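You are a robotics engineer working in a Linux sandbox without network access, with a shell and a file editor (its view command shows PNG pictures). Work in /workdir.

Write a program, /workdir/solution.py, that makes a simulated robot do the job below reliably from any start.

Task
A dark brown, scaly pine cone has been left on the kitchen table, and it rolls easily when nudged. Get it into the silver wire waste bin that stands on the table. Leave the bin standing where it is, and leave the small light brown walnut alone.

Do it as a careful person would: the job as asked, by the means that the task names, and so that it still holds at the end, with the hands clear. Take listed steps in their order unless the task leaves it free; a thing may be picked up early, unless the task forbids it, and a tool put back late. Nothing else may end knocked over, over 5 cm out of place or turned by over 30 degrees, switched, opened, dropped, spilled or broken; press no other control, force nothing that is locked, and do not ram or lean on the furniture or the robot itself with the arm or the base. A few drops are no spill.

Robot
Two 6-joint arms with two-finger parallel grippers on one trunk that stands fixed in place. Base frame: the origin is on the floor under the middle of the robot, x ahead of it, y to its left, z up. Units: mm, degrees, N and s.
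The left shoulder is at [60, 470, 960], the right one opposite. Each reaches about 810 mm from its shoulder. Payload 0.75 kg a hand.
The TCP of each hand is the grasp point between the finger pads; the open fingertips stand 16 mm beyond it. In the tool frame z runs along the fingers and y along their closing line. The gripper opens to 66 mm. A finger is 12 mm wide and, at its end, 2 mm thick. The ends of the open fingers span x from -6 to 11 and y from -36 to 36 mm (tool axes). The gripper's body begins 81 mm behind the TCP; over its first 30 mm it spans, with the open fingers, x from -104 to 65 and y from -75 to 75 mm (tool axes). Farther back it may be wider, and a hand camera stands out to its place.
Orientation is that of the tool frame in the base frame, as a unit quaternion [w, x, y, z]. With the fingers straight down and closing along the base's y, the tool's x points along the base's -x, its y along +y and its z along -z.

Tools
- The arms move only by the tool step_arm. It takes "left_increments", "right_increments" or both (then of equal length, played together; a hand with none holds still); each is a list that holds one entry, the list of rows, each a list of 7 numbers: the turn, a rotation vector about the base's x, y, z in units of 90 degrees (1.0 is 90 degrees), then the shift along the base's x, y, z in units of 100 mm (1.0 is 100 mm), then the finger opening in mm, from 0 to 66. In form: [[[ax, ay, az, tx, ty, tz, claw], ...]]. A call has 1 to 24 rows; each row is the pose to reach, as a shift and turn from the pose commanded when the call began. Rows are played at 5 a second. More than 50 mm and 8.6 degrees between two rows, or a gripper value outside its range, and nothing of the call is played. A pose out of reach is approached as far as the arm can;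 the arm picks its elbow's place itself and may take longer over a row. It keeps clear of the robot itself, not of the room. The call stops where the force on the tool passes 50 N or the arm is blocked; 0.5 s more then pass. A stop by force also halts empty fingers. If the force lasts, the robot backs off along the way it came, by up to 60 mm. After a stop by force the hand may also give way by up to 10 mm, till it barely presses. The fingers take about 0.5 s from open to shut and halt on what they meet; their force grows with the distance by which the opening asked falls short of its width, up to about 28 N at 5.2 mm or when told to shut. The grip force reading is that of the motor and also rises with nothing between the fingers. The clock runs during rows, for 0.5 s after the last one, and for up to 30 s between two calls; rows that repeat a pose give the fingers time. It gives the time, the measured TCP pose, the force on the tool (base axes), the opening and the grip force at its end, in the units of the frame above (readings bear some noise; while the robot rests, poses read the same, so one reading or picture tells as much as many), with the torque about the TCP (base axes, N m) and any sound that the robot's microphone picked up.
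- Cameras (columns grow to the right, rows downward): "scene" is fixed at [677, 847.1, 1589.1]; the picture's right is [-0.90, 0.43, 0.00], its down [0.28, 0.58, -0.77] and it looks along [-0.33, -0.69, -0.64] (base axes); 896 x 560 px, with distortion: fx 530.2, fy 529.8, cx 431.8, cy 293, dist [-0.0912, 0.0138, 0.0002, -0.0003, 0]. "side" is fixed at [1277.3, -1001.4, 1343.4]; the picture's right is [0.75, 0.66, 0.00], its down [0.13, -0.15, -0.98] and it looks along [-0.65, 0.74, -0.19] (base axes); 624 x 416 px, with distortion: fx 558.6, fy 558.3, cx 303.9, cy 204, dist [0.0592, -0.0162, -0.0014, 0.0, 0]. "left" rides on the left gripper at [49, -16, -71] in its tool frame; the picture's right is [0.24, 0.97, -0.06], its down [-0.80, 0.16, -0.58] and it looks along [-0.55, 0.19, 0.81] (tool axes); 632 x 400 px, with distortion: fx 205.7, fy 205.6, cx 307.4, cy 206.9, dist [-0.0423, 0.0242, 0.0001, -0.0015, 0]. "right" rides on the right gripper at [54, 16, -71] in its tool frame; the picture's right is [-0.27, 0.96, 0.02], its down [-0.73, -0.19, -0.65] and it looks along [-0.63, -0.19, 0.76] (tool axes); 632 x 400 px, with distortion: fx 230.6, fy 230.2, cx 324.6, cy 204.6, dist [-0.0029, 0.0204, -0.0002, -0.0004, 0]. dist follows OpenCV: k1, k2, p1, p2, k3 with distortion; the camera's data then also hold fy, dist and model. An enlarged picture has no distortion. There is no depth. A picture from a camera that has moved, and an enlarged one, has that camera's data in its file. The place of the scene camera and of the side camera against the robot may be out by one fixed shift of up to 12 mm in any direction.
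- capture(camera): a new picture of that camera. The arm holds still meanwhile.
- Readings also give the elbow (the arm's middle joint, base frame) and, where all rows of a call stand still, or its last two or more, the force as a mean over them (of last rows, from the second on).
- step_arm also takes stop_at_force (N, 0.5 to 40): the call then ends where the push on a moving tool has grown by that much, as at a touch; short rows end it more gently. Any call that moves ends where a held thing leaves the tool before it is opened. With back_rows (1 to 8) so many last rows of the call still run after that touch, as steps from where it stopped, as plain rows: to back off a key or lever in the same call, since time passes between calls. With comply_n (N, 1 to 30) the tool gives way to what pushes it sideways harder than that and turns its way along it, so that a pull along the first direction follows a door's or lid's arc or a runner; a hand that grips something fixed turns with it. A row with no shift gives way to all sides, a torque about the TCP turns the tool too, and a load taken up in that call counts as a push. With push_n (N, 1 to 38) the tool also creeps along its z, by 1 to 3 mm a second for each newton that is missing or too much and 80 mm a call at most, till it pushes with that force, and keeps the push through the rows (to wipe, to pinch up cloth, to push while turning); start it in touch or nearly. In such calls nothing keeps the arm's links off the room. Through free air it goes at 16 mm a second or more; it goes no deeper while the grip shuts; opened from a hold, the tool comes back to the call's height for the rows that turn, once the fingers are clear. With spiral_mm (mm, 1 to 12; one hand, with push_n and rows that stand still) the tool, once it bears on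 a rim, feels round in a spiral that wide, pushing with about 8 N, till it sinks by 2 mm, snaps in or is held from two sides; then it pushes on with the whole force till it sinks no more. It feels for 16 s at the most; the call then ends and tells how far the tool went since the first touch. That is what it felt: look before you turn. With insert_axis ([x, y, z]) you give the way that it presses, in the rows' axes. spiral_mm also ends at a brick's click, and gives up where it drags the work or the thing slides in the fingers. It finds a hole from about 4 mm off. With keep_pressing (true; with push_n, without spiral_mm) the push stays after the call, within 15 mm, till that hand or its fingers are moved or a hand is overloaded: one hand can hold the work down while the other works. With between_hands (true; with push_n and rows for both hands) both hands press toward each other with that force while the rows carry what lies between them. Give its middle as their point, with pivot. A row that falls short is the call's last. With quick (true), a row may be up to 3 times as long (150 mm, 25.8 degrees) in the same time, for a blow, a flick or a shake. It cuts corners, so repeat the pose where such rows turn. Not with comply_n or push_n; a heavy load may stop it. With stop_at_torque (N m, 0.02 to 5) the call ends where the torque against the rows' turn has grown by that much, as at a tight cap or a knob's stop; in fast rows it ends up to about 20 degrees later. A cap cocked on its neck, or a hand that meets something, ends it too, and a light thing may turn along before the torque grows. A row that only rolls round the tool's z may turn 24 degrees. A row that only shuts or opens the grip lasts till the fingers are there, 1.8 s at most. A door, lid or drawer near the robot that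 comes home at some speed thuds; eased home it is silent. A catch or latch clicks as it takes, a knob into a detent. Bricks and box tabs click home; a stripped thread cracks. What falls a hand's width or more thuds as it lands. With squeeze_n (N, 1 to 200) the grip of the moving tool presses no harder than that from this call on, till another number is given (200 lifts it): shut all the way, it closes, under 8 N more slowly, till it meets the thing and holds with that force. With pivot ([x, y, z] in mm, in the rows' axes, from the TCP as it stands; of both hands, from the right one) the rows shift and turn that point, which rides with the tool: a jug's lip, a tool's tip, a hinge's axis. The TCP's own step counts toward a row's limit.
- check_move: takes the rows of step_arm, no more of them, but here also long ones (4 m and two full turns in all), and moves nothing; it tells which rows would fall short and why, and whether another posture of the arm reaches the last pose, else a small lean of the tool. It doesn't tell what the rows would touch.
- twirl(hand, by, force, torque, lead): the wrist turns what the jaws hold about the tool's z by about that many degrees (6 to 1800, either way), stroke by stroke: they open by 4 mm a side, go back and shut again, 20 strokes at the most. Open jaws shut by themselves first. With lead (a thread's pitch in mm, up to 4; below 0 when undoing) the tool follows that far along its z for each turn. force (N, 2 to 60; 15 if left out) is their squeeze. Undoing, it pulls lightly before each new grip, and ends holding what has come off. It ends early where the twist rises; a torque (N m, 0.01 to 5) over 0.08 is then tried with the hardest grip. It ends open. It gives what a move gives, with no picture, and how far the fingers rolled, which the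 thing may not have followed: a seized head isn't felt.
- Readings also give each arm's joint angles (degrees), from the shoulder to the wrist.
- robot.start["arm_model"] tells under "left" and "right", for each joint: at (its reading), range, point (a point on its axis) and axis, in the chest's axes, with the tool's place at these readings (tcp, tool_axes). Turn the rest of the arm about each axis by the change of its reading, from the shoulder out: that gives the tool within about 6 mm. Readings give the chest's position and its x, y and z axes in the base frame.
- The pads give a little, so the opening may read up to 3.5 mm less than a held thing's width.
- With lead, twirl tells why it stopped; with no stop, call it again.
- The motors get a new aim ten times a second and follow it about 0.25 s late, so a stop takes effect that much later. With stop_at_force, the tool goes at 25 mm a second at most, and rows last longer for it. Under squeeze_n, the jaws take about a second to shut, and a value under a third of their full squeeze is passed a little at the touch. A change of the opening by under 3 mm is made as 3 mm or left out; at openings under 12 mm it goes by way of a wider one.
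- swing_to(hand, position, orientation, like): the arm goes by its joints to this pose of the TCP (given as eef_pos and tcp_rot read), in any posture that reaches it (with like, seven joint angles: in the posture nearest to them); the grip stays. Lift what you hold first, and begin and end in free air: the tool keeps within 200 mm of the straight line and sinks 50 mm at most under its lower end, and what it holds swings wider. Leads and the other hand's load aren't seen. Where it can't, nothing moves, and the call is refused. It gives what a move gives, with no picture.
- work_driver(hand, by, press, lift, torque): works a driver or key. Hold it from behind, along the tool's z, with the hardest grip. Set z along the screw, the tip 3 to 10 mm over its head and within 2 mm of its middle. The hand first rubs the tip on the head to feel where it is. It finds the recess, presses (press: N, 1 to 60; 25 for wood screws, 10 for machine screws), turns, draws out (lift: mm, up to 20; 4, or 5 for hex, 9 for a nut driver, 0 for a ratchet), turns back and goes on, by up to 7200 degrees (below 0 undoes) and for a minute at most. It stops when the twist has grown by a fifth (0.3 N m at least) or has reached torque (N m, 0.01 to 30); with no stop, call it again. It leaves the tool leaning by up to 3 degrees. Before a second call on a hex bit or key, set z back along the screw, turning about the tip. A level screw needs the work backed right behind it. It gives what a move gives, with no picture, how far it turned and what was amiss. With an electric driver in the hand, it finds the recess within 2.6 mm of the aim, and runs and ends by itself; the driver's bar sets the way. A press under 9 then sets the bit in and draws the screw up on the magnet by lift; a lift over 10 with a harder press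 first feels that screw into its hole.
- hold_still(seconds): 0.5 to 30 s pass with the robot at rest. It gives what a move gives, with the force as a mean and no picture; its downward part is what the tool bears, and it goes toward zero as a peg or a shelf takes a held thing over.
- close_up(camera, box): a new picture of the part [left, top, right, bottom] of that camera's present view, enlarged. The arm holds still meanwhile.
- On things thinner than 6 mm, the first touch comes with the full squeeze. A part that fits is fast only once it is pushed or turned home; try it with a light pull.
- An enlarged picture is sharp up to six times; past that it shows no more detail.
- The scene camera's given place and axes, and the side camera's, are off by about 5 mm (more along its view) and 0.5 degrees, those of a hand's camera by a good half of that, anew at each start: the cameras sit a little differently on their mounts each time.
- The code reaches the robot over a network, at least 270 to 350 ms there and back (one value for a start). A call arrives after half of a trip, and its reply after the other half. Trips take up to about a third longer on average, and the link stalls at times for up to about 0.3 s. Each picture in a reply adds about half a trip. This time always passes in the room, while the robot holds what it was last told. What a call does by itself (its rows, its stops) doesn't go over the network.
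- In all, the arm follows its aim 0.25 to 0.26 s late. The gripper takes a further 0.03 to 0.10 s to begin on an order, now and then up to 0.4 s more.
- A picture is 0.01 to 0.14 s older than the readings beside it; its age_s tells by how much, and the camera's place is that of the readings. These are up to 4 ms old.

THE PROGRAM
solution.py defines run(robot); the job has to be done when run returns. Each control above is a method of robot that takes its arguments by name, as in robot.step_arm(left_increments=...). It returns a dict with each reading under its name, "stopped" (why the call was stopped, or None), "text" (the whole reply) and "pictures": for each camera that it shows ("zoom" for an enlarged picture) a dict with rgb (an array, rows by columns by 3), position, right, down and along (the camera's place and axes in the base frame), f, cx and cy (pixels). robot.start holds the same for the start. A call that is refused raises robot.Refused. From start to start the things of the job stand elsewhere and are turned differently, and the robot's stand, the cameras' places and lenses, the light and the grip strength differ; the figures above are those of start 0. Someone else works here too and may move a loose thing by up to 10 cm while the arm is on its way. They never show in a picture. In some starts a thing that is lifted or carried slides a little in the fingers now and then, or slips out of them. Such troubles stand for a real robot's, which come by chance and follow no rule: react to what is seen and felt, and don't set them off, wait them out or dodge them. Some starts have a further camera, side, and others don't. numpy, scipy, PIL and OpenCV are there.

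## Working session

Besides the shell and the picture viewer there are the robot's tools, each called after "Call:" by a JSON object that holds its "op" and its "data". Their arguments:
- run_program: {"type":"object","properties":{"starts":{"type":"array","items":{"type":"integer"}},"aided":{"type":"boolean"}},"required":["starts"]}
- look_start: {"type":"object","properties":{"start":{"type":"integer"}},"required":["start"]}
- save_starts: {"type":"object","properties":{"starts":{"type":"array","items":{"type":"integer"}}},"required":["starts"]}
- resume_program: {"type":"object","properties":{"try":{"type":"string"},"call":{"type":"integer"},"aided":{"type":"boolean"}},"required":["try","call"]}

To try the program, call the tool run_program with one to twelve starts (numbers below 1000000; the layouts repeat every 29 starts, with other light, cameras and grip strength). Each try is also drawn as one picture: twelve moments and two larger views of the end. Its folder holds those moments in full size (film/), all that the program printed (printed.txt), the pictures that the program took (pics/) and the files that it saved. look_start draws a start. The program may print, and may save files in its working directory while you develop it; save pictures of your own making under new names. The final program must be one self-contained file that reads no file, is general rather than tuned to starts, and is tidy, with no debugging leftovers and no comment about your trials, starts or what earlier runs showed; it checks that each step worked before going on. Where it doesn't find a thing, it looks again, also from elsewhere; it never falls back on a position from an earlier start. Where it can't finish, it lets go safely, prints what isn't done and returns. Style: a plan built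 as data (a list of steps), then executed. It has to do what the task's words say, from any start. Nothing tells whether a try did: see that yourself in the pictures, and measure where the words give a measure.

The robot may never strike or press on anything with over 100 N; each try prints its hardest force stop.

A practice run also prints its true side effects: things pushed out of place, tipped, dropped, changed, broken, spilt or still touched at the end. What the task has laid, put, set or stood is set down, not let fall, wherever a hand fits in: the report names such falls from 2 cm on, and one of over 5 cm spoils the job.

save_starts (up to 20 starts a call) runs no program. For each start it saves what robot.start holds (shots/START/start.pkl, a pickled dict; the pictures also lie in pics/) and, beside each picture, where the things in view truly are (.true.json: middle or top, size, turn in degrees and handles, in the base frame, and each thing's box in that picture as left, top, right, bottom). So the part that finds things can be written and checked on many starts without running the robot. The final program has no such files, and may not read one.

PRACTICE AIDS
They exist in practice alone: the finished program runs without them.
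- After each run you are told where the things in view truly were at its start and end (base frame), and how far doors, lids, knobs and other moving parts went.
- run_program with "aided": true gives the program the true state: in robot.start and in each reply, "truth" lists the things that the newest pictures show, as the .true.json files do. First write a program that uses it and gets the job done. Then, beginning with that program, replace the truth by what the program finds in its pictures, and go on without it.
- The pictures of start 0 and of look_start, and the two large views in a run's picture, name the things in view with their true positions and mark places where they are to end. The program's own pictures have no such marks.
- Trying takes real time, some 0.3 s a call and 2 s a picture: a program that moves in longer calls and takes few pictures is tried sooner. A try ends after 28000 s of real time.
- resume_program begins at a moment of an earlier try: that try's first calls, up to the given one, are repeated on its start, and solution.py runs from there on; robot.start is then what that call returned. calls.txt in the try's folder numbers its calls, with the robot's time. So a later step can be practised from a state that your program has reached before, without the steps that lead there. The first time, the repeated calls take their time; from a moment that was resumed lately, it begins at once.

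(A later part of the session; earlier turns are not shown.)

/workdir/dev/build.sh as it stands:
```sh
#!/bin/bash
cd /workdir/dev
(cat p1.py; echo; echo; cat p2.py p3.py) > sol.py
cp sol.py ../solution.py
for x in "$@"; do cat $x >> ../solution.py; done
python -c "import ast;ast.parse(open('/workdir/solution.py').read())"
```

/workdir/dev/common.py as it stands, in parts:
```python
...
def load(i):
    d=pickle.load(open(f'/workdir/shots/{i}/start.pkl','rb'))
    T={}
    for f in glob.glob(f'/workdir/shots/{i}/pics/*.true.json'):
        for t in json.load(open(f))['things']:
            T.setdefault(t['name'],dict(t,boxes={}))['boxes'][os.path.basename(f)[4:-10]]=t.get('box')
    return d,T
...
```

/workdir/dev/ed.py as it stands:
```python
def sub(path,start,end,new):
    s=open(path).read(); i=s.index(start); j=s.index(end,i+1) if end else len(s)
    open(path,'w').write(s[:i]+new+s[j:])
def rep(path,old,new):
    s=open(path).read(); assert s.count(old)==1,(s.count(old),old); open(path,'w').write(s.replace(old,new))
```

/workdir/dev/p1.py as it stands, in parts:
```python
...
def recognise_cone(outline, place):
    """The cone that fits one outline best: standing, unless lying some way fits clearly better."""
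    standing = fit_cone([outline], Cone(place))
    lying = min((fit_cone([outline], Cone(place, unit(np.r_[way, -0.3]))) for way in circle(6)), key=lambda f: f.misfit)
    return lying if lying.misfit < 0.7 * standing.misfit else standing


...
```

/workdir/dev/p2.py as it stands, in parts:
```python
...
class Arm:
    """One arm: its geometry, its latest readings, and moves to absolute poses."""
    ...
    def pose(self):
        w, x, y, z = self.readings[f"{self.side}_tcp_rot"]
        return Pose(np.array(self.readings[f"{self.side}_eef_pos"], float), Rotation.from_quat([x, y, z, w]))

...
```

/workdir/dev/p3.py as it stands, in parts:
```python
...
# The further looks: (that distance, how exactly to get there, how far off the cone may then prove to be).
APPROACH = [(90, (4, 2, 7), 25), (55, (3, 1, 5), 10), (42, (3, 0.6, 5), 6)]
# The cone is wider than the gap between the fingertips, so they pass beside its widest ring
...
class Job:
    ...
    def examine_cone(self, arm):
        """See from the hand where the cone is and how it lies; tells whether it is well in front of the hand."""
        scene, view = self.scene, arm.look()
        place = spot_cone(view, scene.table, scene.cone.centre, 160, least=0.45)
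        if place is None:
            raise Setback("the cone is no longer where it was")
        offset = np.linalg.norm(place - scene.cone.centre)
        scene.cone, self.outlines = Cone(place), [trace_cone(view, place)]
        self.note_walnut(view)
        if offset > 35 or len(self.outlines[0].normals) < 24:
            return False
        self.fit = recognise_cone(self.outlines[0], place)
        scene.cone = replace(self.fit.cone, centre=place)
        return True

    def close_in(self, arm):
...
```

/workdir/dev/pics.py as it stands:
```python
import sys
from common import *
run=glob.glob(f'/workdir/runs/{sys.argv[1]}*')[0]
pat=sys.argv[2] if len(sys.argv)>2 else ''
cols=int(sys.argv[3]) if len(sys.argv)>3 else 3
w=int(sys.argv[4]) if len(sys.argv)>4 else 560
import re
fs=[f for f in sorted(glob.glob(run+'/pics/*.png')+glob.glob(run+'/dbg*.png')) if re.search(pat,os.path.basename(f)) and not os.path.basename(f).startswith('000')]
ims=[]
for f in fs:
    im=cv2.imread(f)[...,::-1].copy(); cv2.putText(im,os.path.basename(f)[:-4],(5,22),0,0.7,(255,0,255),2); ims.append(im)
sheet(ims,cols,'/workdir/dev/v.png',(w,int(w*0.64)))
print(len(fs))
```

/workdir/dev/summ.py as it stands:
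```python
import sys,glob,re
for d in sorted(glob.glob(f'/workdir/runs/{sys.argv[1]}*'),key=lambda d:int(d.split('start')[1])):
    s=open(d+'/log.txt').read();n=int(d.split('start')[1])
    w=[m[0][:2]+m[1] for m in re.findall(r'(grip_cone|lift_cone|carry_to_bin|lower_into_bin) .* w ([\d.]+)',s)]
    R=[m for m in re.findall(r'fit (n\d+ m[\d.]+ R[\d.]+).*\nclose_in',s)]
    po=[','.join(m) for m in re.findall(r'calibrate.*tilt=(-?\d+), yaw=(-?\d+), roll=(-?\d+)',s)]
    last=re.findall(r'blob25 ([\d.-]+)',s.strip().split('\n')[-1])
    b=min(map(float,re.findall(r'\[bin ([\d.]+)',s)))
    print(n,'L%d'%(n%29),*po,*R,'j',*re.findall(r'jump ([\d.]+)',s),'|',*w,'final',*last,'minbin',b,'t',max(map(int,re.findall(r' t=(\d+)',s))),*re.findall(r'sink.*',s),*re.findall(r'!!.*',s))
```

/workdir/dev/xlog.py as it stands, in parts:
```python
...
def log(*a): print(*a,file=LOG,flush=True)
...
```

```bash
cd /workdir/dev && python summ.py 014; cut -c1-200 ../runs/014_start115/log.txt; python pics.py 014 'left|right' 4 450
```

```text
115 L28 20,0,0 0,0,0 n48 m0.50 R28.8 n48 m0.40 R28.8 j 24.4 0.6 0.5 29.5 24.9 2.1 0.5 | gr54.1 li54.1 gr53.8 li53.8 ca53.8 lo53.8 final 0.65 0.00 0.65 minbin 0.155 t 223 sink 15.1 12.9 10.7 7.9 5.9 3.6 0.5 -0.9 -1.2 -1.0 tilt 22.1 !! close_in Setback('the cone does not look as it did from farther away')
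clear_hand 0.0s left t=3 [ 338.1  471.1 1190.2] miss [4.1 1.1 0.2] w 66.0 
clear_hand 0.0s right t=4 [ 331.8 -469.3 1189.1] miss [-2.2  0.7 -0.9] w 66.0 
 [bin 0.193] find_bin 5.0s [475.5 247.2 750. ] R123.3 None None
 [blob25 0.96]  [blob13 0.01] find_cone 0.0s cone [534. -60. 782.] [0. 0. 1.] wal None None
clear_hand 0.0s left t=3 [ 338.1  471.1 1190.2] miss [4.1 1.1 0.2] w 66.0 
 [bin 0.155] track_bin 2.2s [475.4 247.8 750. ] R123.4 False None
 [bin 0.169] track_bin 2.2s [475.5 248.2 750. ] R123.3 False None
 [blob25 1.00]  [blob13 1.00]  m0.59 m0.61 m0.60 m0.74 m1.03 m1.04 m0.76hover_over_cone 4.7s right t=22 [497.8 -92.5 923.3] miss [-1.1 -0.9 -1. ] w 66.0  cone [534. -56. 782.] [0.  0.1 1. ] wal [ 563.
   creep 5s [ 4.  0. 90.] miss [ 0.1  0.2 -3.6] tilt 22.1
   fit n48 m0.49 R28.8 sl1.12 [527.3 -57.4 789. ] [0.  0.1 1. ] [-0.3 -1.3 -0.5] jump 24.4
   creep 2s [ 4.  0. 55.] miss [ 1.6 -0.1  0.4] tilt 21.6
   fit n48 m0.49 R28.8 sl1.13 [527.  -56.9 788.7] [0. 0. 1.] [-0.6 -1.5 -0.6] jump 0.6
   creep 2s [ 4.  0. 42.] miss [-1.3 -0.1 -0.6] tilt 21.2
   fit n48 m0.50 R28.8 sl1.15 [526.5 -57.  788.3] [-0.  0.  1.] [-0.4 -1.6 -0.5] jump 0.5
close_in 0.2s right t=35 [517.1 -64.5 828.3] miss [-7.1 -0.7 -7.7] w 66.0 
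   creep 5s [24.   0.  30.9] miss [ 1.2 -0.3  1.1] tilt 26.2
   creep 3s [26.   0.  12.9] miss [0.4 0.4 0. ] tilt 27.2
   creep 13s [22.   0.  -4.1] miss [ 0.1  0.6 -0.6] tilt 26.6
   creep 5s [ 4.   0.  -4.1] miss [ 1.6 -0.1  0.6] tilt 21.6
straddle_cone 0.1s right t=60 [530.  -52.3 786.8] miss [-4.1 -2.3 -6.1] w 66.0 
   grip 0.0 54.1 
 [blob25 0.97] calibrate 0.0s [466.5 254.2 756.2] R123.3 None [-9.  6.  0.] cone [526.5 -57.  788.3] [-0.  0.  1.] wal [ 563.2 -275.2  766. ] Posture(tilt=20, yaw=0, roll=0)
grip_cone 0.0s right t=62 [529.5 -51.4 786.7] miss [-3.9 -1.3 -6.2] w 54.1 
lift_cone 0.0s right t=67 [ 535.3  -43.8 1090.8] miss [  5.5   0.5 -34.7] w 54.1 
   sink 15.1 12.9 10.7 7.9 5.9 3.6 0.5 -0.9 -1.2 -1.0 tilt 22.1
   grip 66.0 66.0 
   creep 2s [22.   0.  -4.1] miss [-1.7  0.2 -2. ] tilt 26.6
   creep 3s [26.   0.  12.9] miss [-0.3  0.1  2.3] tilt 28.0
   creep 4s [24.   0.  30.9] miss [-2.   0.3 -0.3] tilt 26.7
set_cone_down 0.1s right t=93 [332.1   5.5 818.3] miss [ -6.3  -0.2 -20.7] w 66.0 
clear_hand 0.0s right t=102 [ 340.7 -468.4 1186.7] miss [ 6.7  1.6 -3.3] w 66.0 
 [bin 0.196] track_bin 2.3s [467.6 245.8 756.2] R122.4 False [-9.  6.  0.]
 [bin 0.200] track_bin 2.4s [467.8 245.8 756.2] R122.3 False [-9.  6.  0.]
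 [blob25 1.00]  [blob13 0.99]  m0.48 m0.49 m0.48 m0.83 m0.45 m0.44 m0.47hover_over_cone 4.9s left t=115 [330.5   1.1 937.4] miss [-4.7  1.  -0.9] w 66.0  cone [323.   -4.  788.2] [0. 0. 1.] wal [ 548.
   creep 4s [ 4.  0. 90.] miss [ 0.6 -0.   3.8] tilt 2.2
   fit n48 m0.44 R28.1 sl1.05 [324.6   1.8 795.4] [0.1 0.  1. ] [-3.9  2.8 -0.1] jump 29.5
!! close_in Setback('the cone does not look as it did from farther away')
clear_hand 0.0s left t=129 [ 340.3  473.1 1189.2] miss [ 6.3  3.  -0.8] w 66.0 
clear_hand 0.0s right t=102 [ 340.7 -468.4 1186.7] miss [ 6.7  1.6 -3.3] w 66.0 
 [bin 0.195] find_bin 5.0s [467.6 245.8 756.2] R122.4 None [-9.  6.  0.]
 [blob25 0.95]  [blob13 0.11] find_cone 0.0s cone [323.   -4.  788.2] [0. 0. 1.] wal [ 548.  -274.   772.2] Posture(tilt=0, yaw=0, roll=0)
clear_hand 0.0s right t=102 [ 340.7 -468.4 1186.7] miss [ 6.7  1.6 -3.3] w 66.0 
 [bin 0.195] track_bin 2.7s [467.9 244.9 756.2] R122.4 False [-9.  6.  0.]
 [bin 0.197] track_bin 2.6s [467.8 244.9 756.2] R122.4 False [-9.  6.  0.]
 [blob25 1.00]  [blob13 1.00]  m0.44 m0.40 m0.40 m0.94 m0.42 m0.41 m0.42hover_over_cone 5.8s left t=148 [321.1  -1.5 937.9] miss [-7.1 -0.5 -0.3] w 66.0  cone [322.   -2.  788.2] [0. 0. 1.] wal [ 547.
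   creep 4s [ 4.  0. 90.] miss [2.7 1.  3.3] tilt 2.5
   fit n48 m0.42 R28.7 sl1.08 [325.4   1.3 791.8] [0.  0.1 1. ] [-3.5  3.7 -0.4] jump 24.9
   creep 3s [ 4.  0. 55.] miss [ 0.4 -0.4  0.3] tilt 1.2
   fit n48 m0.40 R28.8 sl1.08 [327.3   1.8 790.7] [0.1 0.  1. ] [-3.4  4.4 -0.2] jump 2.1
   creep 8s [ 4.  0. 42.] miss [-1.6  0.1 -1.5] tilt 0.9
   fit n48 m0.40 R28.8 sl1.08 [328.2   3.  791. ] [0.1 0.  1. ] [-3.5  4.3 -0.2] jump 0.5
close_in 0.2s left t=168 [329.7   0.9 831.2] miss [-5.5  1.1  1.2] w 66.0 
   creep 5s [-16.    0.   32.2] miss [-2.2 -0.3 -2.7] tilt 5.1
   creep 3s [-18.    0.   14.2] miss [-0.7  0.2 -0.6] tilt 5.6
   creep 13s [-14.    0.   -2.8] miss [-0.9  0.6 -1.4] tilt 5.1
   creep 2s [ 4.   0.  -2.8] miss [-1.8 -0.3 -1.9] tilt 0.7
straddle_cone 0.1s left t=190 [332.7   3.8 786.5] miss [-7.  -2.2  0.4] w 66.0 
   grip 0.0 53.8 
 [blob25 0.93] calibrate 0.0s [461.8 250.9 760.3] R122.4 None [-15.  12.   0.] cone [328.2   3.  791. ] [0.1 0.  1. ] wal [ 547.  -272.   772.2] Posture(tilt=0, yaw=0, roll=0)
grip_cone 0.0s left t=192 [333.1   3.9 786.4] miss [-6.9 -1.8  0.3] w 53.8 
lift_cone 0.0s left t=197 [ 339.2   -3.4 1100.3] miss [  2.5  -0.2 -25.6] w 53.8 
 [bin 0.190] track_bin 2.8s [462.8 245.  760.3] R121.8 False [-15.  12.   0.]
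carry_to_bin 2.9s left t=200 [ 504.1  223.3 1112.8] miss [  2.4  -4.  -14.4] w 53.8 
lower_into_bin 0.1s left t=208 [502.1 222.4 947. ] miss [-2.1 -0.6  3.9] w 53.8 
   grip 66.0 66.0 thud
   grip 0.0 0.0 
let_cone_go 0.0s left t=214 [502.2 223.8 944.8] miss [-2.7  0.7  1.7] w 0.0 
   grip 66.0 66.0 
clear_hand 0.0s left t=223 [ 338.4  471.5 1182.8] miss [ 4.4  1.5 -7.2] w 66.0 
clear_hand 0.0s right t=102 [ 340.7 -468.4 1186.7] miss [ 6.7  1.6 -3.3] w 66.0 
 [bin 0.195] find_bin 5.0s [463.  244.9 760.3] R121.8 None [-15.  12.   0.]
 [blob25 0.65]  [blob25 0.00]  [blob25 0.65]  [blob13 0.10] find_cone 0.0s cone [424.8 265.2 792.3] [0. 0. 1.] wal [ 547.  -272.   772.2] Posture(tilt=0, yaw=0, roll=0)
10
```

View /workdir/dev/v.png

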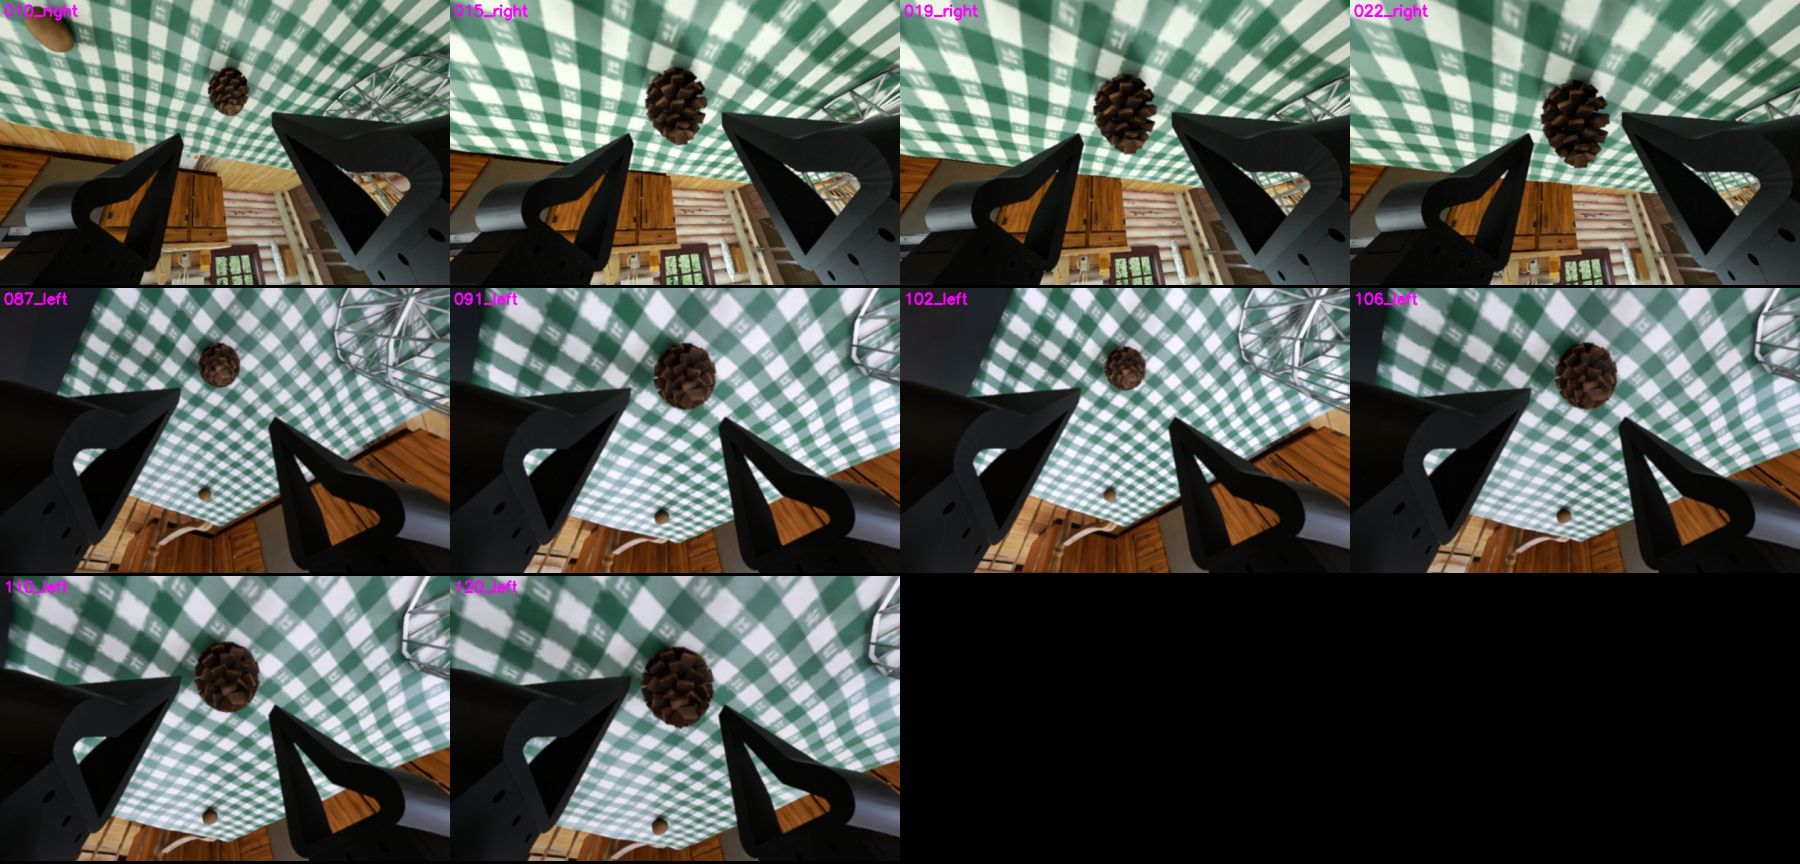

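```bash
cd /workdir/dev && python - <<'E'
from ed import *
P='p3.py'
rep(P,"""        self.fit = recognise_cone(self.outlines[0], place)
        scene.cone = replace(self.fit.cone, centre=place)
""","""        fit = recognise_cone(self.outlines[0], place)
        scene.cone = replace(fit.cone, centre=place)
        self.fit = fit._replace(cone=scene.cone)
""")
rep(P,"(90, (4, 2, 7), 25)","(90, (4, 2, 7), 35)")
E
./build.sh xlog.py
```

```text
(no output)
```

Call:
{"op": "run_program", "data": {"starts": [116,118,119,120,121,123,125,126,128,130,132,134]}}

```text
start 116: the program ran to its end; ended at 98 s after 50 calls; force stops 0; side effects: none; picture: runs/015_start116/film.png
truly, at the start (base frame, mm): pine cone middle [318.0, -115.0, 784.0], turned -110.0 degrees; wire waste basket middle [543.0, 330.0, 889.0], turned 165.0 degrees
truly, at the end (base frame, mm): pine cone middle [544.0, 378.0, 781.0], turned 136.0 degrees; wire waste basket middle [544.0, 331.0, 889.0], turned 165.0 degrees
Done: the pine cone lies in the bin.

start 118: the program ran to its end; ended at 96 s after 50 calls; force stops 0; side effects: none; picture: runs/015_start118/film.png
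truly, at the start (base frame, mm): pine cone middle [598.0, 260.0, 781.0], turned -116.0 degrees; wire waste basket middle [533.0, 1.0, 877.0], turned -144.0 degrees
truly, at the end (base frame, mm): pine cone middle [534.0, 35.0, 776.0], turned -136.0 degrees; wire waste basket middle [533.0, 1.0, 877.0], turned -144.0 degrees; walnut middle [344.0, 338.0, 759.0], turned -134.0 degrees
Done: the pine cone lies in the bin.

start 119: the program ran to its end; ended at 81 s after 39 calls; force stops 0; side effects: none; picture: runs/015_start119/film.png
truly, at the start (base frame, mm): pine cone middle [334.0, -218.0, 788.0], turned 108.0 degrees; wire waste basket middle [601.0, 79.0, 881.0], turned 30.0 degrees
truly, at the end (base frame, mm): pine cone middle [620.0, 123.0, 783.0], turned 178.0 degrees; wire waste basket middle [601.0, 79.0, 881.0], turned 30.0 degrees
Done: the pine cone lies in the bin.

start 120: the program ran to its end; ended at 86 s after 49 calls; force stops 0; side effects: wire basket was pushed out of place; picture: runs/015_start120/film.png
truly, at the start (base frame, mm): pine cone middle [332.0, -61.0, 784.0], turned 8.0 degrees; wire waste basket middle [376.0, 147.0, 885.0], turned 75.0 degrees
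truly, at the end (base frame, mm): pine cone middle [388.0, 204.0, 778.0], turned -45.0 degrees; wire waste basket middle [396.0, 260.0, 885.0], turned 77.0 degrees; walnut middle [409.0, -203.0, 763.0], turned -6.0 degrees
Setback: row 1 steps farther than a row can; nothing moved.
Done: the pine cone lies in the bin.

start 121: the program ran to its end; ended at 97 s after 52 calls; force stops 0; side effects: none; picture: runs/015_start121/film.png
truly, at the start (base frame, mm): pine cone middle [414.0, -30.0, 787.0], turned 113.0 degrees; wire waste basket middle [497.0, 222.0, 890.0], turned 87.0 degrees
truly, at the end (base frame, mm): pine cone middle [479.0, 236.0, 779.0], turned 25.0 degrees; wire waste basket middle [497.0, 222.0, 890.0], turned 87.0 degrees
Done: the pine cone lies in the bin.

start 123: the program ran to its end; ended at 85 s after 40 calls; force stops 0; side effects: none; picture: runs/015_start123/film.png
truly, at the start (base frame, mm): pine cone middle [369.0, -295.0, 797.0], turned 112.0 degrees; wire waste basket middle [426.0, 50.0, 898.0], turned -111.0 degrees; walnut middle [390.0, -397.0, 774.0], turned 6.0 degrees
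truly, at the end (base frame, mm): pine cone middle [415.0, 21.0, 791.0], turned 145.0 degrees; wire waste basket middle [426.0, 50.0, 898.0], turned -111.0 degrees; walnut middle [390.0, -397.0, 774.0], turned 6.0 degrees
Done: the pine cone lies in the bin.

start 125: the program ran to its end; ended at 84 s after 45 calls; force stops 0; side effects: none; picture: runs/015_start125/film.png
truly, at the start (base frame, mm): pine cone middle [423.0, -176.0, 793.0], turned -166.0 degrees; wire waste basket middle [422.0, 198.0, 890.0], turned 48.0 degrees; walnut middle [440.0, -371.0, 774.0], turned 1.0 degrees
truly, at the end (base frame, mm): pine cone middle [377.0, 158.0, 795.0], turned -103.0 degrees; wire waste basket middle [421.0, 196.0, 890.0], turned 48.0 degrees; walnut middle [440.0, -370.0, 774.0], turned 1.0 degrees
Done: the pine cone lies in the bin.

start 126: the program ran to its end; ended at 78 s after 40 calls; force stops 0; side effects: none; picture: runs/015_start126/film.png
truly, at the start (base frame, mm): pine cone middle [334.0, -507.0, 789.0], turned 9.0 degrees; wire waste basket middle [591.0, -186.0, 890.0], turned -49.0 degrees
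truly, at the end (base frame, mm): pine cone middle [561.0, -207.0, 785.0], turned 157.0 degrees; wire waste basket middle [591.0, -186.0, 890.0], turned -49.0 degrees
Done: the pine cone lies in the bin.

start 128: the program ran to its end; ended at 105 s after 57 calls; force stops 0; side effects: none; picture: runs/015_start128/film.png
truly, at the start (base frame, mm): pine cone middle [459.0, 181.0, 798.0], turned 94.0 degrees; wire waste basket middle [471.0, -70.0, 903.0], turned 160.0 degrees
truly, at the end (base frame, mm): pine cone middle [433.0, -38.0, 791.0], turned 25.0 degrees; wire waste basket middle [471.0, -71.0, 903.0], turned 160.0 degrees
Done: the pine cone lies in the bin.

start 130: the program ran to its end; ended at 95 s after 53 calls; force stops 0; side effects: none; picture: runs/015_start130/film.png
truly, at the start (base frame, mm): pine cone middle [352.0, -187.0, 783.0], turned -40.0 degrees; wire waste basket middle [438.0, 114.0, 874.0], turned -87.0 degrees
truly, at the end (base frame, mm): pine cone middle [417.0, 84.0, 777.0], turned -33.0 degrees; wire waste basket middle [438.0, 114.0, 874.0], turned -87.0 degrees; walnut middle [304.0, -362.0, 762.0], turned -4.0 degrees
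Done: the pine cone lies in the bin.

start 132: the program ran to its end; ended at 91 s after 47 calls; force stops 0; side effects: none; picture: runs/015_start132/film.png
truly, at the start (base frame, mm): pine cone middle [319.0, -75.0, 790.0], turned -105.0 degrees; wire waste basket middle [547.0, 234.0, 885.0], turned 164.0 degrees
truly, at the end (base frame, mm): pine cone middle [512.0, 258.0, 782.0], turned -146.0 degrees; wire waste basket middle [547.0, 234.0, 885.0], turned 164.0 degrees
Done: the pine cone lies in the bin.

start 134: the program ran to its end; ended at 85 s after 45 calls; force stops 0; side effects: none; picture: runs/015_start134/film.png
truly, at the start (base frame, mm): pine cone middle [416.0, 11.0, 784.0], turned -157.0 degrees; wire waste basket middle [461.0, 273.0, 872.0], turned -31.0 degrees
truly, at the end (base frame, mm): pine cone middle [427.0, 259.0, 776.0], turned -89.0 degrees; wire waste basket middle [461.0, 273.0, 872.0], turned -31.0 degrees
Done: the pine cone lies in the bin.
```

```bash
cd /workdir/dev && python summ.py 015
```

```text
116 L0 20,0,0 n48 m0.42 R32.3 j 10.5 2.4 1.0 | gr61.4 li61.4 ca61.4 lo61.4 final 0.69 0.00 0.69 minbin 0.148 t 97
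118 L2 10,0,0 n48 m0.53 R27.9 j 8.8 4.4 4.4 | gr55.3 li55.3 ca55.3 lo55.3 final 0.71 0.00 0.71 minbin 0.222 t 95
119 L3 0,0,0 n48 m0.36 R31.8 j 2.2 0.6 2.0 | gr56.7 li56.7 ca56.7 lo56.7 final 0.74 0.00 0.74 minbin 0.226 t 80
120 L4 40,0,0 n33 m0.65 R32.2 j 10.5 1.6 2.6 | gr60.1 li60.1 ca60.1 lo57.8 final 0.62 0.00 0.62 minbin 0.153 t 86 !! clear_hand Refused('row 1 steps farther than a row can; nothing moved')
121 L5 15,0,0 n48 m0.43 R29.2 j 7.0 0.5 0.6 | gr54.8 li54.8 ca54.8 lo54.8 final 0.81 0.00 0.81 minbin 0.23 t 96
123 L7 0,0,0 n48 m0.52 R28.8 j 15.0 1.3 0.3 | gr56.3 li56.3 ca53.5 lo53.5 final 0.74 0.25 0.74 minbin 0.226 t 84
125 L9 0,0,0 n48 m0.40 R28.7 j 5.2 0.9 0.4 | gr51.7 li51.7 ca51.7 lo51.7 final 0.93 minbin 0.217 t 84
126 L10 0,0,0 n48 m0.24 R33.7 j 3.7 1.0 0.3 | gr59.9 li59.6 ca59.6 lo59.6 final 0.83 0.27 0.83 minbin 0.254 t 78
128 L12 5,0,0 n48 m0.51 R31.2 j 12.1 0.8 0.4 | gr59.3 li56.6 ca56.6 lo55.2 final 0.61 0.00 0.61 minbin 0.131 t 104
130 L14 0,0,0 n48 m0.39 R31.4 j 3.6 0.4 1.7 | gr61.8 li61.8 ca61.8 lo61.8 final 0.76 0.00 0.76 minbin 0.157 t 94
132 L16 15,0,0 n48 m0.40 R28.7 j 5.6 2.5 1.2 | gr55.2 li55.2 ca55.2 lo55.2 final 0.80 0.10 0.80 minbin 0.192 t 90
134 L18 10,0,0 n48 m0.40 R31.5 j 2.8 2.2 1.1 | gr61.3 li61.3 ca61.3 lo61.3 final 0.80 0.00 0.80 minbin 0.146 t 85
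```

```bash
cd /workdir/runs/015_start120 && cut -c1-220 log.txt; tail -18 calls.txt; ls film
```

```text
clear_hand 0.0s left t=3 [ 336.7  470.1 1188.3] miss [ 2.7  0.1 -1.7] w 66.0 
clear_hand 0.0s right t=4 [ 332.9 -470.5 1188.7] miss [-1.1 -0.5 -1.3] w 66.0 
 [bin 0.228] find_bin 7.5s [362.3 145.3 750. ] R127.3 None None
 [blob25 1.00]  [blob13 0.97] find_cone 0.0s cone [320. -62. 782.] [0. 0. 1.] wal [ 397.5 -202.   766. ] None
clear_hand 0.0s left t=3 [ 336.7  470.1 1188.3] miss [ 2.7  0.1 -1.7] w 66.0 
 [bin 0.153] track_bin 2.9s [362.3 145.4 750. ] R127.4 False None
 [bin 0.218] track_bin 2.8s [362.3 145.3 750. ] R127.3 False None
 [blob25 1.00]  [blob13 1.00]  m0.76 m1.08 m1.49 m1.49 m1.40 m1.43 m1.07hover_over_cone 6.3s right t=26 [ 268.7 -141.9  901.4] miss [-1.6  0.3  1.9] w 66.0  cone [344.5 -57.  782. ] [ 0. -0.  1.] wal [ 394.5 -212.   766.
   creep 6s [ 4.  0. 90.] miss [-0.1  0.6  0.1] tilt 43.7
   fit n48 m0.69 R32.4 sl1.03 [338.9 -65.7 783.3] [ 0.1 -0.   1. ] [0.7 1.6 1.5] jump 10.5
   creep 4s [ 4.  0. 55.] miss [0.5 0.3 0.9] tilt 42.4
   fit n35 m0.67 R32.5 sl1.03 [339.6 -65.9 781.8] [ 0.1 -0.   1. ] [1.1 1.  1.3] jump 1.6
   creep 2s [ 4.  0. 42.] miss [-0.5  0.6  0. ] tilt 42.0
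   fit n33 m0.65 R32.2 sl1.03 [338.7 -68.  783.1] [ 0.1 -0.   1. ] [1.2 1.  1.4] jump 2.6
close_in 0.2s right t=42 [326.6 -87.9 815.2] miss [-1.1 -3.9 -0.6] w 66.0 
   creep 4s [24.   0.  30.5] miss [1.3 0.1 0.6] tilt 47.2
   creep 8s [26.   0.  12.5] miss [ 1.2  0.3 -0.7] tilt 48.5
   creep 2s [22.   0.  -4.5] miss [0.8 0.3 0.4] tilt 48.0
   creep 2s [ 4.   0.  -4.5] miss [1.1 0.1 1.4] tilt 42.6
straddle_cone 0.0s right t=57 [343.  -64.1 784.1] miss [ 0.8 -0.7  1. ] w 66.0 
   grip 0.0 60.1 
 [blob25 0.03] calibrate 0.0s [362.3 145.3 750.6] R127.3 None None cone [338.7 -68.  783.1] [ 0.1 -0.   1. ] wal [ 394.5 -212.   766. ] Posture(tilt=40, yaw=0, roll=0)
grip_cone 0.0s right t=59 [343.2 -64.5 783.8] miss [ 0.5 -1.1  0.7] w 60.1 
lift_cone 0.0s right t=62 [343.  -66.3 828.9] miss [0. 0. 0.] w 60.1 
 [bin 0.213] track_bin 2.6s [360.2 142.4 750.6] R127.7 False None
carry_to_bin 2.8s right t=63 [342.9 -65.8 832.4] miss [0. 0. 0.] w 60.1 
lower_into_bin 0.2s right t=71 [ 388.9  194.6 1156.1] miss [0. 0. 0.] w 57.8 
   grip 66.0 66.0 thud
   grip 0.0 0.0 
let_cone_go 0.0s right t=77 [ 388.7  195.7 1147.3] miss [ 0.9  0.7 -8.8] w 0.0 
clear_hand 0.0s left t=3 [ 336.7  470.1 1188.3] miss [ 2.7  0.1 -1.7] w 66.0 
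   grip 66.0 66.0 
!! clear_hand Refused('row 1 steps farther than a row can; nothing moved')
clear_hand 0.0s left t=3 [ 336.7  470.1 1188.3] miss [ 2.7  0.1 -1.7] w 66.0 
clear_hand 0.0s right t=86 [ 517.2 -149.9 1141.6] miss [0. 0. 0.] w 66.0 
 [bin 0.246] find_bin 7.0s [381.3 256.1 750.6] R127.2 None None
 [blob25 0.62]  [blob25 0.00]  [blob25 0.62]  [blob13 0.47] find_cone 0.0s cone [375.  201.  782.6] [0. 0. 1.] wal [ 394.5 -212.   766. ] Posture(tilt=40, yaw=0, roll=0)
31 54.2 s step_arm
32 55.7 s step_arm
33 57.3 s step_arm
34 58.7 s step_arm
35 60.7 s step_arm
36 62.0 s step_arm
37 63.2 s step_arm
38 63.5 s capture
39 69.8 s step_arm
40 71.0 s step_arm
41 72.4 s step_arm
42 77.4 s step_arm
43 78.6 s step_arm
44 80.2 s step_arm
45 81.8 s step_arm
46 83.2 s step_arm
47 85.8 s step_arm
48 86.1 s capture
00_0s.png
01_16s.png
02_16s.png
03_22s.png
04_36s.png
05_41s.png
06_52s.png
07_57s.png
08_64s.png
09_77s.png
10_83s.png
11_86s.png
```

View /workdir/runs/015_start120/film.png

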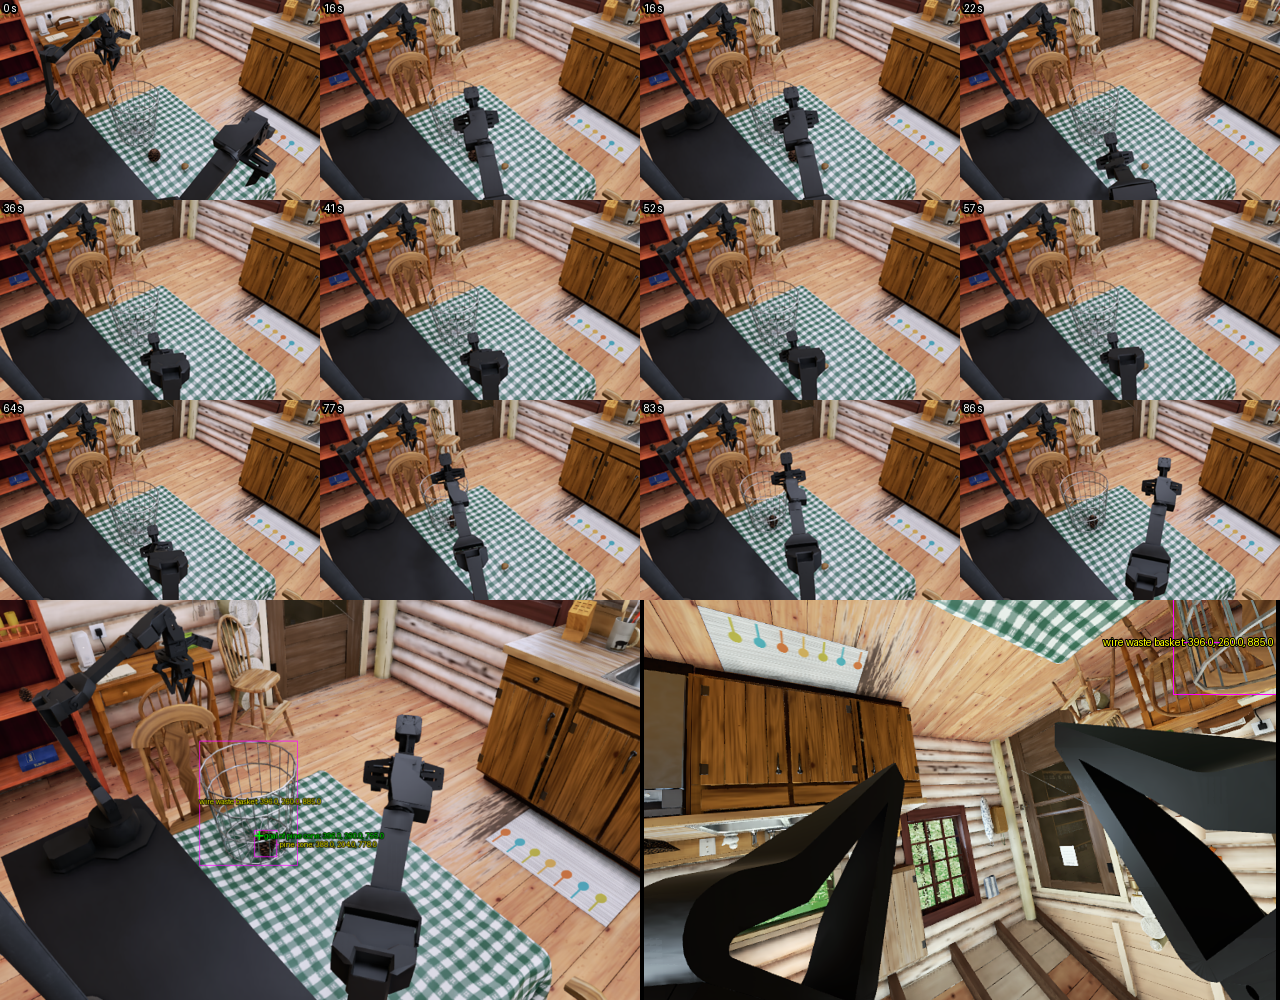

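```bash
cd /workdir/dev && cat >> xlog.py <<'E'
_pl=Arm.play
def _play(self,poses,**k):
    c=self.commanded;j=self.readings[self.side+'_joint angles']
    r=_pl(self,poses,**k)
    t=self.readings['text']
    if r or 'reach' in t or 'short' in t or np.linalg.norm(self.pose.position-poses[-1].position)>55:
        log('   CUT',r,repr(t),'\n    from',c.position,c.rotation.as_euler('ZYZ',degrees=True),j,*['\n      %s %s'%(p.position,p.rotation.as_euler('ZYZ',degrees=True)) for p in poses])
    return r
Arm.play=_play
E
./build.sh xlog.py; python - <<'E'
import pickle
d=pickle.load(open('/workdir/shots/0/start.pkl','rb'))
import pprint;pprint.pprint(d['arm_model']['right'],width=200)
E
```

```text
{'at': [0.0, -19.25, 0.0, 90.9, -0.08, 108.88, 0.18],
 'axis': [[0.0, 0.0, 1.0], [0.0, 1.0, 0.0], [0.0, 0.0, 0.0], [0.0, 1.0, 0.0], [0.9492, 0.0, 0.3148], [0.0004, 1.0, -0.0012], [-0.0092, -0.0012, -1.0]],
 'point': [[60.0, -470.0, -48.1], [60.0, -470.0, 0.0], [60.0, -470.0, 0.0], [17.3, -470.0, 302.9], [207.2, -470.0, 365.8], [302.1, -470.0, 397.3], [301.1, -470.1, 292.6]],
 'range': [[-175.0, 175.0], [-104.0, 70.0], [0.0, 0.0], [2.0, 178.0], [-175.0, 175.0], [-105.0, 126.0], [-175.0, 175.0]],
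 'slides': [False, False, False, False, False, False, False],
 'tcp': [300.3, -470.2, 197.6],
 'tool_axes': [[-1.0, 0.0043, 0.0084], [0.0043, 1.0, -0.0013], [-0.0084, -0.0012, -1.0]]}
```

Call:
{"op": "run_program", "data": {"starts": [120]}}

```text
start 120: the program ran to its end; ended at 101 s after 60 calls; force stops 0; side effects: wire basket was pushed out of place; picture: runs/016_start120/film.png
truly, at the start (base frame, mm): pine cone middle [332.0, -61.0, 784.0], turned 8.0 degrees; wire waste basket middle [376.0, 147.0, 885.0], turned 75.0 degrees
truly, at the end (base frame, mm): pine cone middle [373.0, 329.0, 778.0], turned -56.0 degrees; wire waste basket middle [393.0, 267.0, 885.0], turned 76.0 degrees
Done: the pine cone lies in the bin.
```

```bash
cd /workdir/runs/016_start120 && sed -n '/straddle_cone/,$p' log.txt | cut -c1-1100 | head -70
```

```text
straddle_cone 0.1s right t=68 [343.2 -63.1 782.6] miss [ 0.1 -0.7 -0.9] w 66.0 
   grip 0.0 60.1 
 [blob25 0.03] calibrate 0.0s [362.3 145.3 749.2] R127.3 None None cone [339.3 -67.1 781.8] [0.1 0.  1. ] wal [ 394.3 -209.1  766. ] Posture(tilt=40, yaw=0, roll=0)
grip_cone 0.0s right t=69 [343.5 -64.4 782. ] miss [-0.8 -1.6 -1.5] w 60.1 
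   CUT None "time: 72.2\nleft_eef_pos: [336.1, 470.8, 1188.1]\nleft_tcp_rot: [-0.008, 0.0, 1.0, -0.005]\nleft_force: [11.0, -0.5, 10.3]\nleft_torque: [0.08, 0.22, 0.08]\nleft_grip_width: 66.0\nleft_finger_force: 0.0\nleft_joint angles: [-0.6, -10.2, 0.0, 76.2, 0.7, 115.0, -0.3]\nleft_elbow: [66.1, 470.0, 1266.0]\nright_eef_pos: [343.1, -65.6, 826.9]\nright_tcp_rot: [0.308, -0.448, 0.824, 0.162]\nright_force: [7.0, 6.0, -9.7]\nright_torque: [0.35, -0.03, 0.1]\nright_grip_width: 60.1\nright_finger_force: 15.0\nright_joint angles: [54.6, 23.5, 0.0, 117.4, -33.8, -1.9, 31.7]\nright_elbow: [161.1, -328.0, 1210.9]\nright hand out of reach, approached as far as the arm can: row 1 (row 1: the arm can't take that pose from this posture; short by 19.0 mm and 0.0 degrees)\nright joints allow a turn about the tool's z of: [160.0, -250.0]\nchest position: [-0.0, 0.1, 960.0]\nchest axes: [[1.0, 0.0, 0.0], [0.0, 1.0, 0.0], [0.0, 0.0, 1.0]]" 
    from [342.6 -62.8 838.5] [ 57.1 138.4  -0.5] [54.6, 24.2, 0.0, 117.5, -28.7, -2.4, 26.7] 
      [342.6 -62.8 862.5] [ 57.1 138.4  -0.5] 
      [342.6 -62.8 886.4] [ 57.1 138.4  -0.5] 
      [342.6 -62.8 910.4] [ 57.1 138.4  -0.5] 
      [342.6 -62.8 934.4] [ 57.1 138.4  -0.5] 
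      [342.6 -62.8 958.3] [ 57.1 138.4  -0.5] 
      [342.6 -62.8 982.3] [ 57.1 138.4  -0.5] 
      [ 342.6  -62.8 1006.3] [ 57.1 138.4  -0.5] 
      [ 342.6  -62.8 1030.2] [ 57.1 138.4  -0.5] 
      [ 342.6  -62.8 1054.2] [ 57.1 138.4  -0.5] 
      [ 342.6  -62.8 1078.2] [ 57.1 138.4  -0.5] 
      [ 342.6  -62.8 1102.1] [ 57.1 138.4  -0.5] 
      [ 342.6  -62.8 1126.1] [ 57.1 138.4  -0.5]
lift_cone 0.0s right t=72 [343.1 -65.6 826.9] miss [0. 0. 0.] w 60.1 
   CUT None "time: 73.5\nleft_eef_pos: [336.1, 470.8, 1188.1]\nleft_tcp_rot: [-0.008, 0.0, 1.0, -0.005]\nleft_force: [11.7, -0.2, 9.3]\nleft_torque: [0.08, 0.24, 0.09]\nleft_grip_width: 66.0\nleft_finger_force: 0.0\nleft_joint angles: [-0.6, -10.2, 0.0, 76.2, 0.7, 115.0, -0.3]\nleft_elbow: [66.1, 470.0, 1266.0]\nright_eef_pos: [343.2, -65.0, 831.5]\nright_tcp_rot: [0.31, -0.447, 0.824, 0.162]\nright_force: [6.3, 7.0, -7.2]\nright_torque: [0.31, 0.02, 0.1]\nright_grip_width: 59.7\nright_finger_force: 15.1\nright_joint angles: [54.7, 22.9, 0.0, 117.3, -39.7, -1.5, 37.8]\nright_elbow: [158.9, -330.0, 1212.9]\nright hand out of reach, approached as far as the arm can: row 1 (row 1: the arm can't take that pose from this posture; short by 29.0 mm and 0.0 degrees)\nright joints allow a turn about the tool's z of: [160.0, -270.0]\nchest position: [-0.0, 0.1, 960.0]\nchest axes: [[1.0, 0.0, 0.0], [0.0, 1.0, 0.0], [0.0, 0.0, 1.0]]" 
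    from [343.1 -65.6 826.9] [ 56.3 139.3  -0.8] [54.6, 23.5, 0.0, 117.4, -33.8, -1.9, 31.7] 
      [343.1 -65.6 860.1] [ 56.3 139.3  -0.8] 
      [343.1 -65.6 893.4] [ 56.3 139.3  -0.8] 
      [343.1 -65.6 926.6] [ 56.3 139.3  -0.8] 
      [343.1 -65.6 959.8] [ 56.3 139.3  -0.8] 
      [343.1 -65.6 993.1] [ 56.3 139.3  -0.8] 
      [ 343.1  -65.6 1026.3] [ 56.3 139.3  -0.8] 
      [ 343.1  -65.6 1059.5] [ 56.3 139.3  -0.8] 
      [ 343.1  -65.6 1092.8] [ 56.3 139.3  -0.8] 
      [ 343.1  -65.6 1126. ] [ 56.3 139.3  -0.8] 
      [ 353.3  -35.3 1126.5] [ 57.1 134.9  -0.8] 
      [ 362.1   -5.3 1127.8] [ 57.9 130.6  -0.7] 
      [ 369.5   24.4 1129.9] [ 58.8 126.2  -0.6] 
      [ 375.4   53.7 1132.6] [ 59.6 121.8  -0.6] 
      [ 380.    82.5 1136. ] [ 60.5 117.5  -0.5] 
      [ 383.2  110.7 1139.9] [ 61.3 113.1  -0.4] 
      [ 385.   138.2 1144.2] [ 62.2 108.7  -0.3] 
      [ 385.5  164.9 1149. ] [ 63.  104.4  -0.1] 
      [ 384.6  190.8 1154. ] [ 63.8 100.    0. ]
 [bin 0.218] track_bin 2.7s [362.7 145.9 749.2] R127.4 False None
carry_to_bin 2.9s right t=74 [343.2 -65.  831.5] miss [0. 0. 0.] w 59.7 
lower_into_bin 0.2s right t=83 [ 389.1  198.1 1065.1] miss [ 7.7 -0.7 12.3] w 58.4 
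   grip 66.0 66.0 thud
   grip 0.0 0.3 
let_cone_go 0.0s right t=89 [ 389.4  198.3 1056.9] miss [ 8.1 -0.9  4.1] w 0.3 
clear_hand 0.0s left t=3 [ 336.4  470.8 1188.1] miss [ 2.4  0.8 -1.9] w 66.0 
   grip 66.0 66.0 
clear_hand 0.0s right t=100 [ 345.5 -462.3 1197.6] miss [11.7  7.4  7.6] w 66.0 
 [bin 0.235] find_bin 6.1s [379.2 264.8 749.2] R127.3 None None
 [blob25 0.63]  [blob25 0.00]  [blob25 0.63]  [blob13 0.08] find_cone 0.0s cone [358.3 316.3 781.2] [0. 0. 1.] wal [ 394.3 -209.1  766. ] Posture(tilt=40, yaw=0, roll=0)
```

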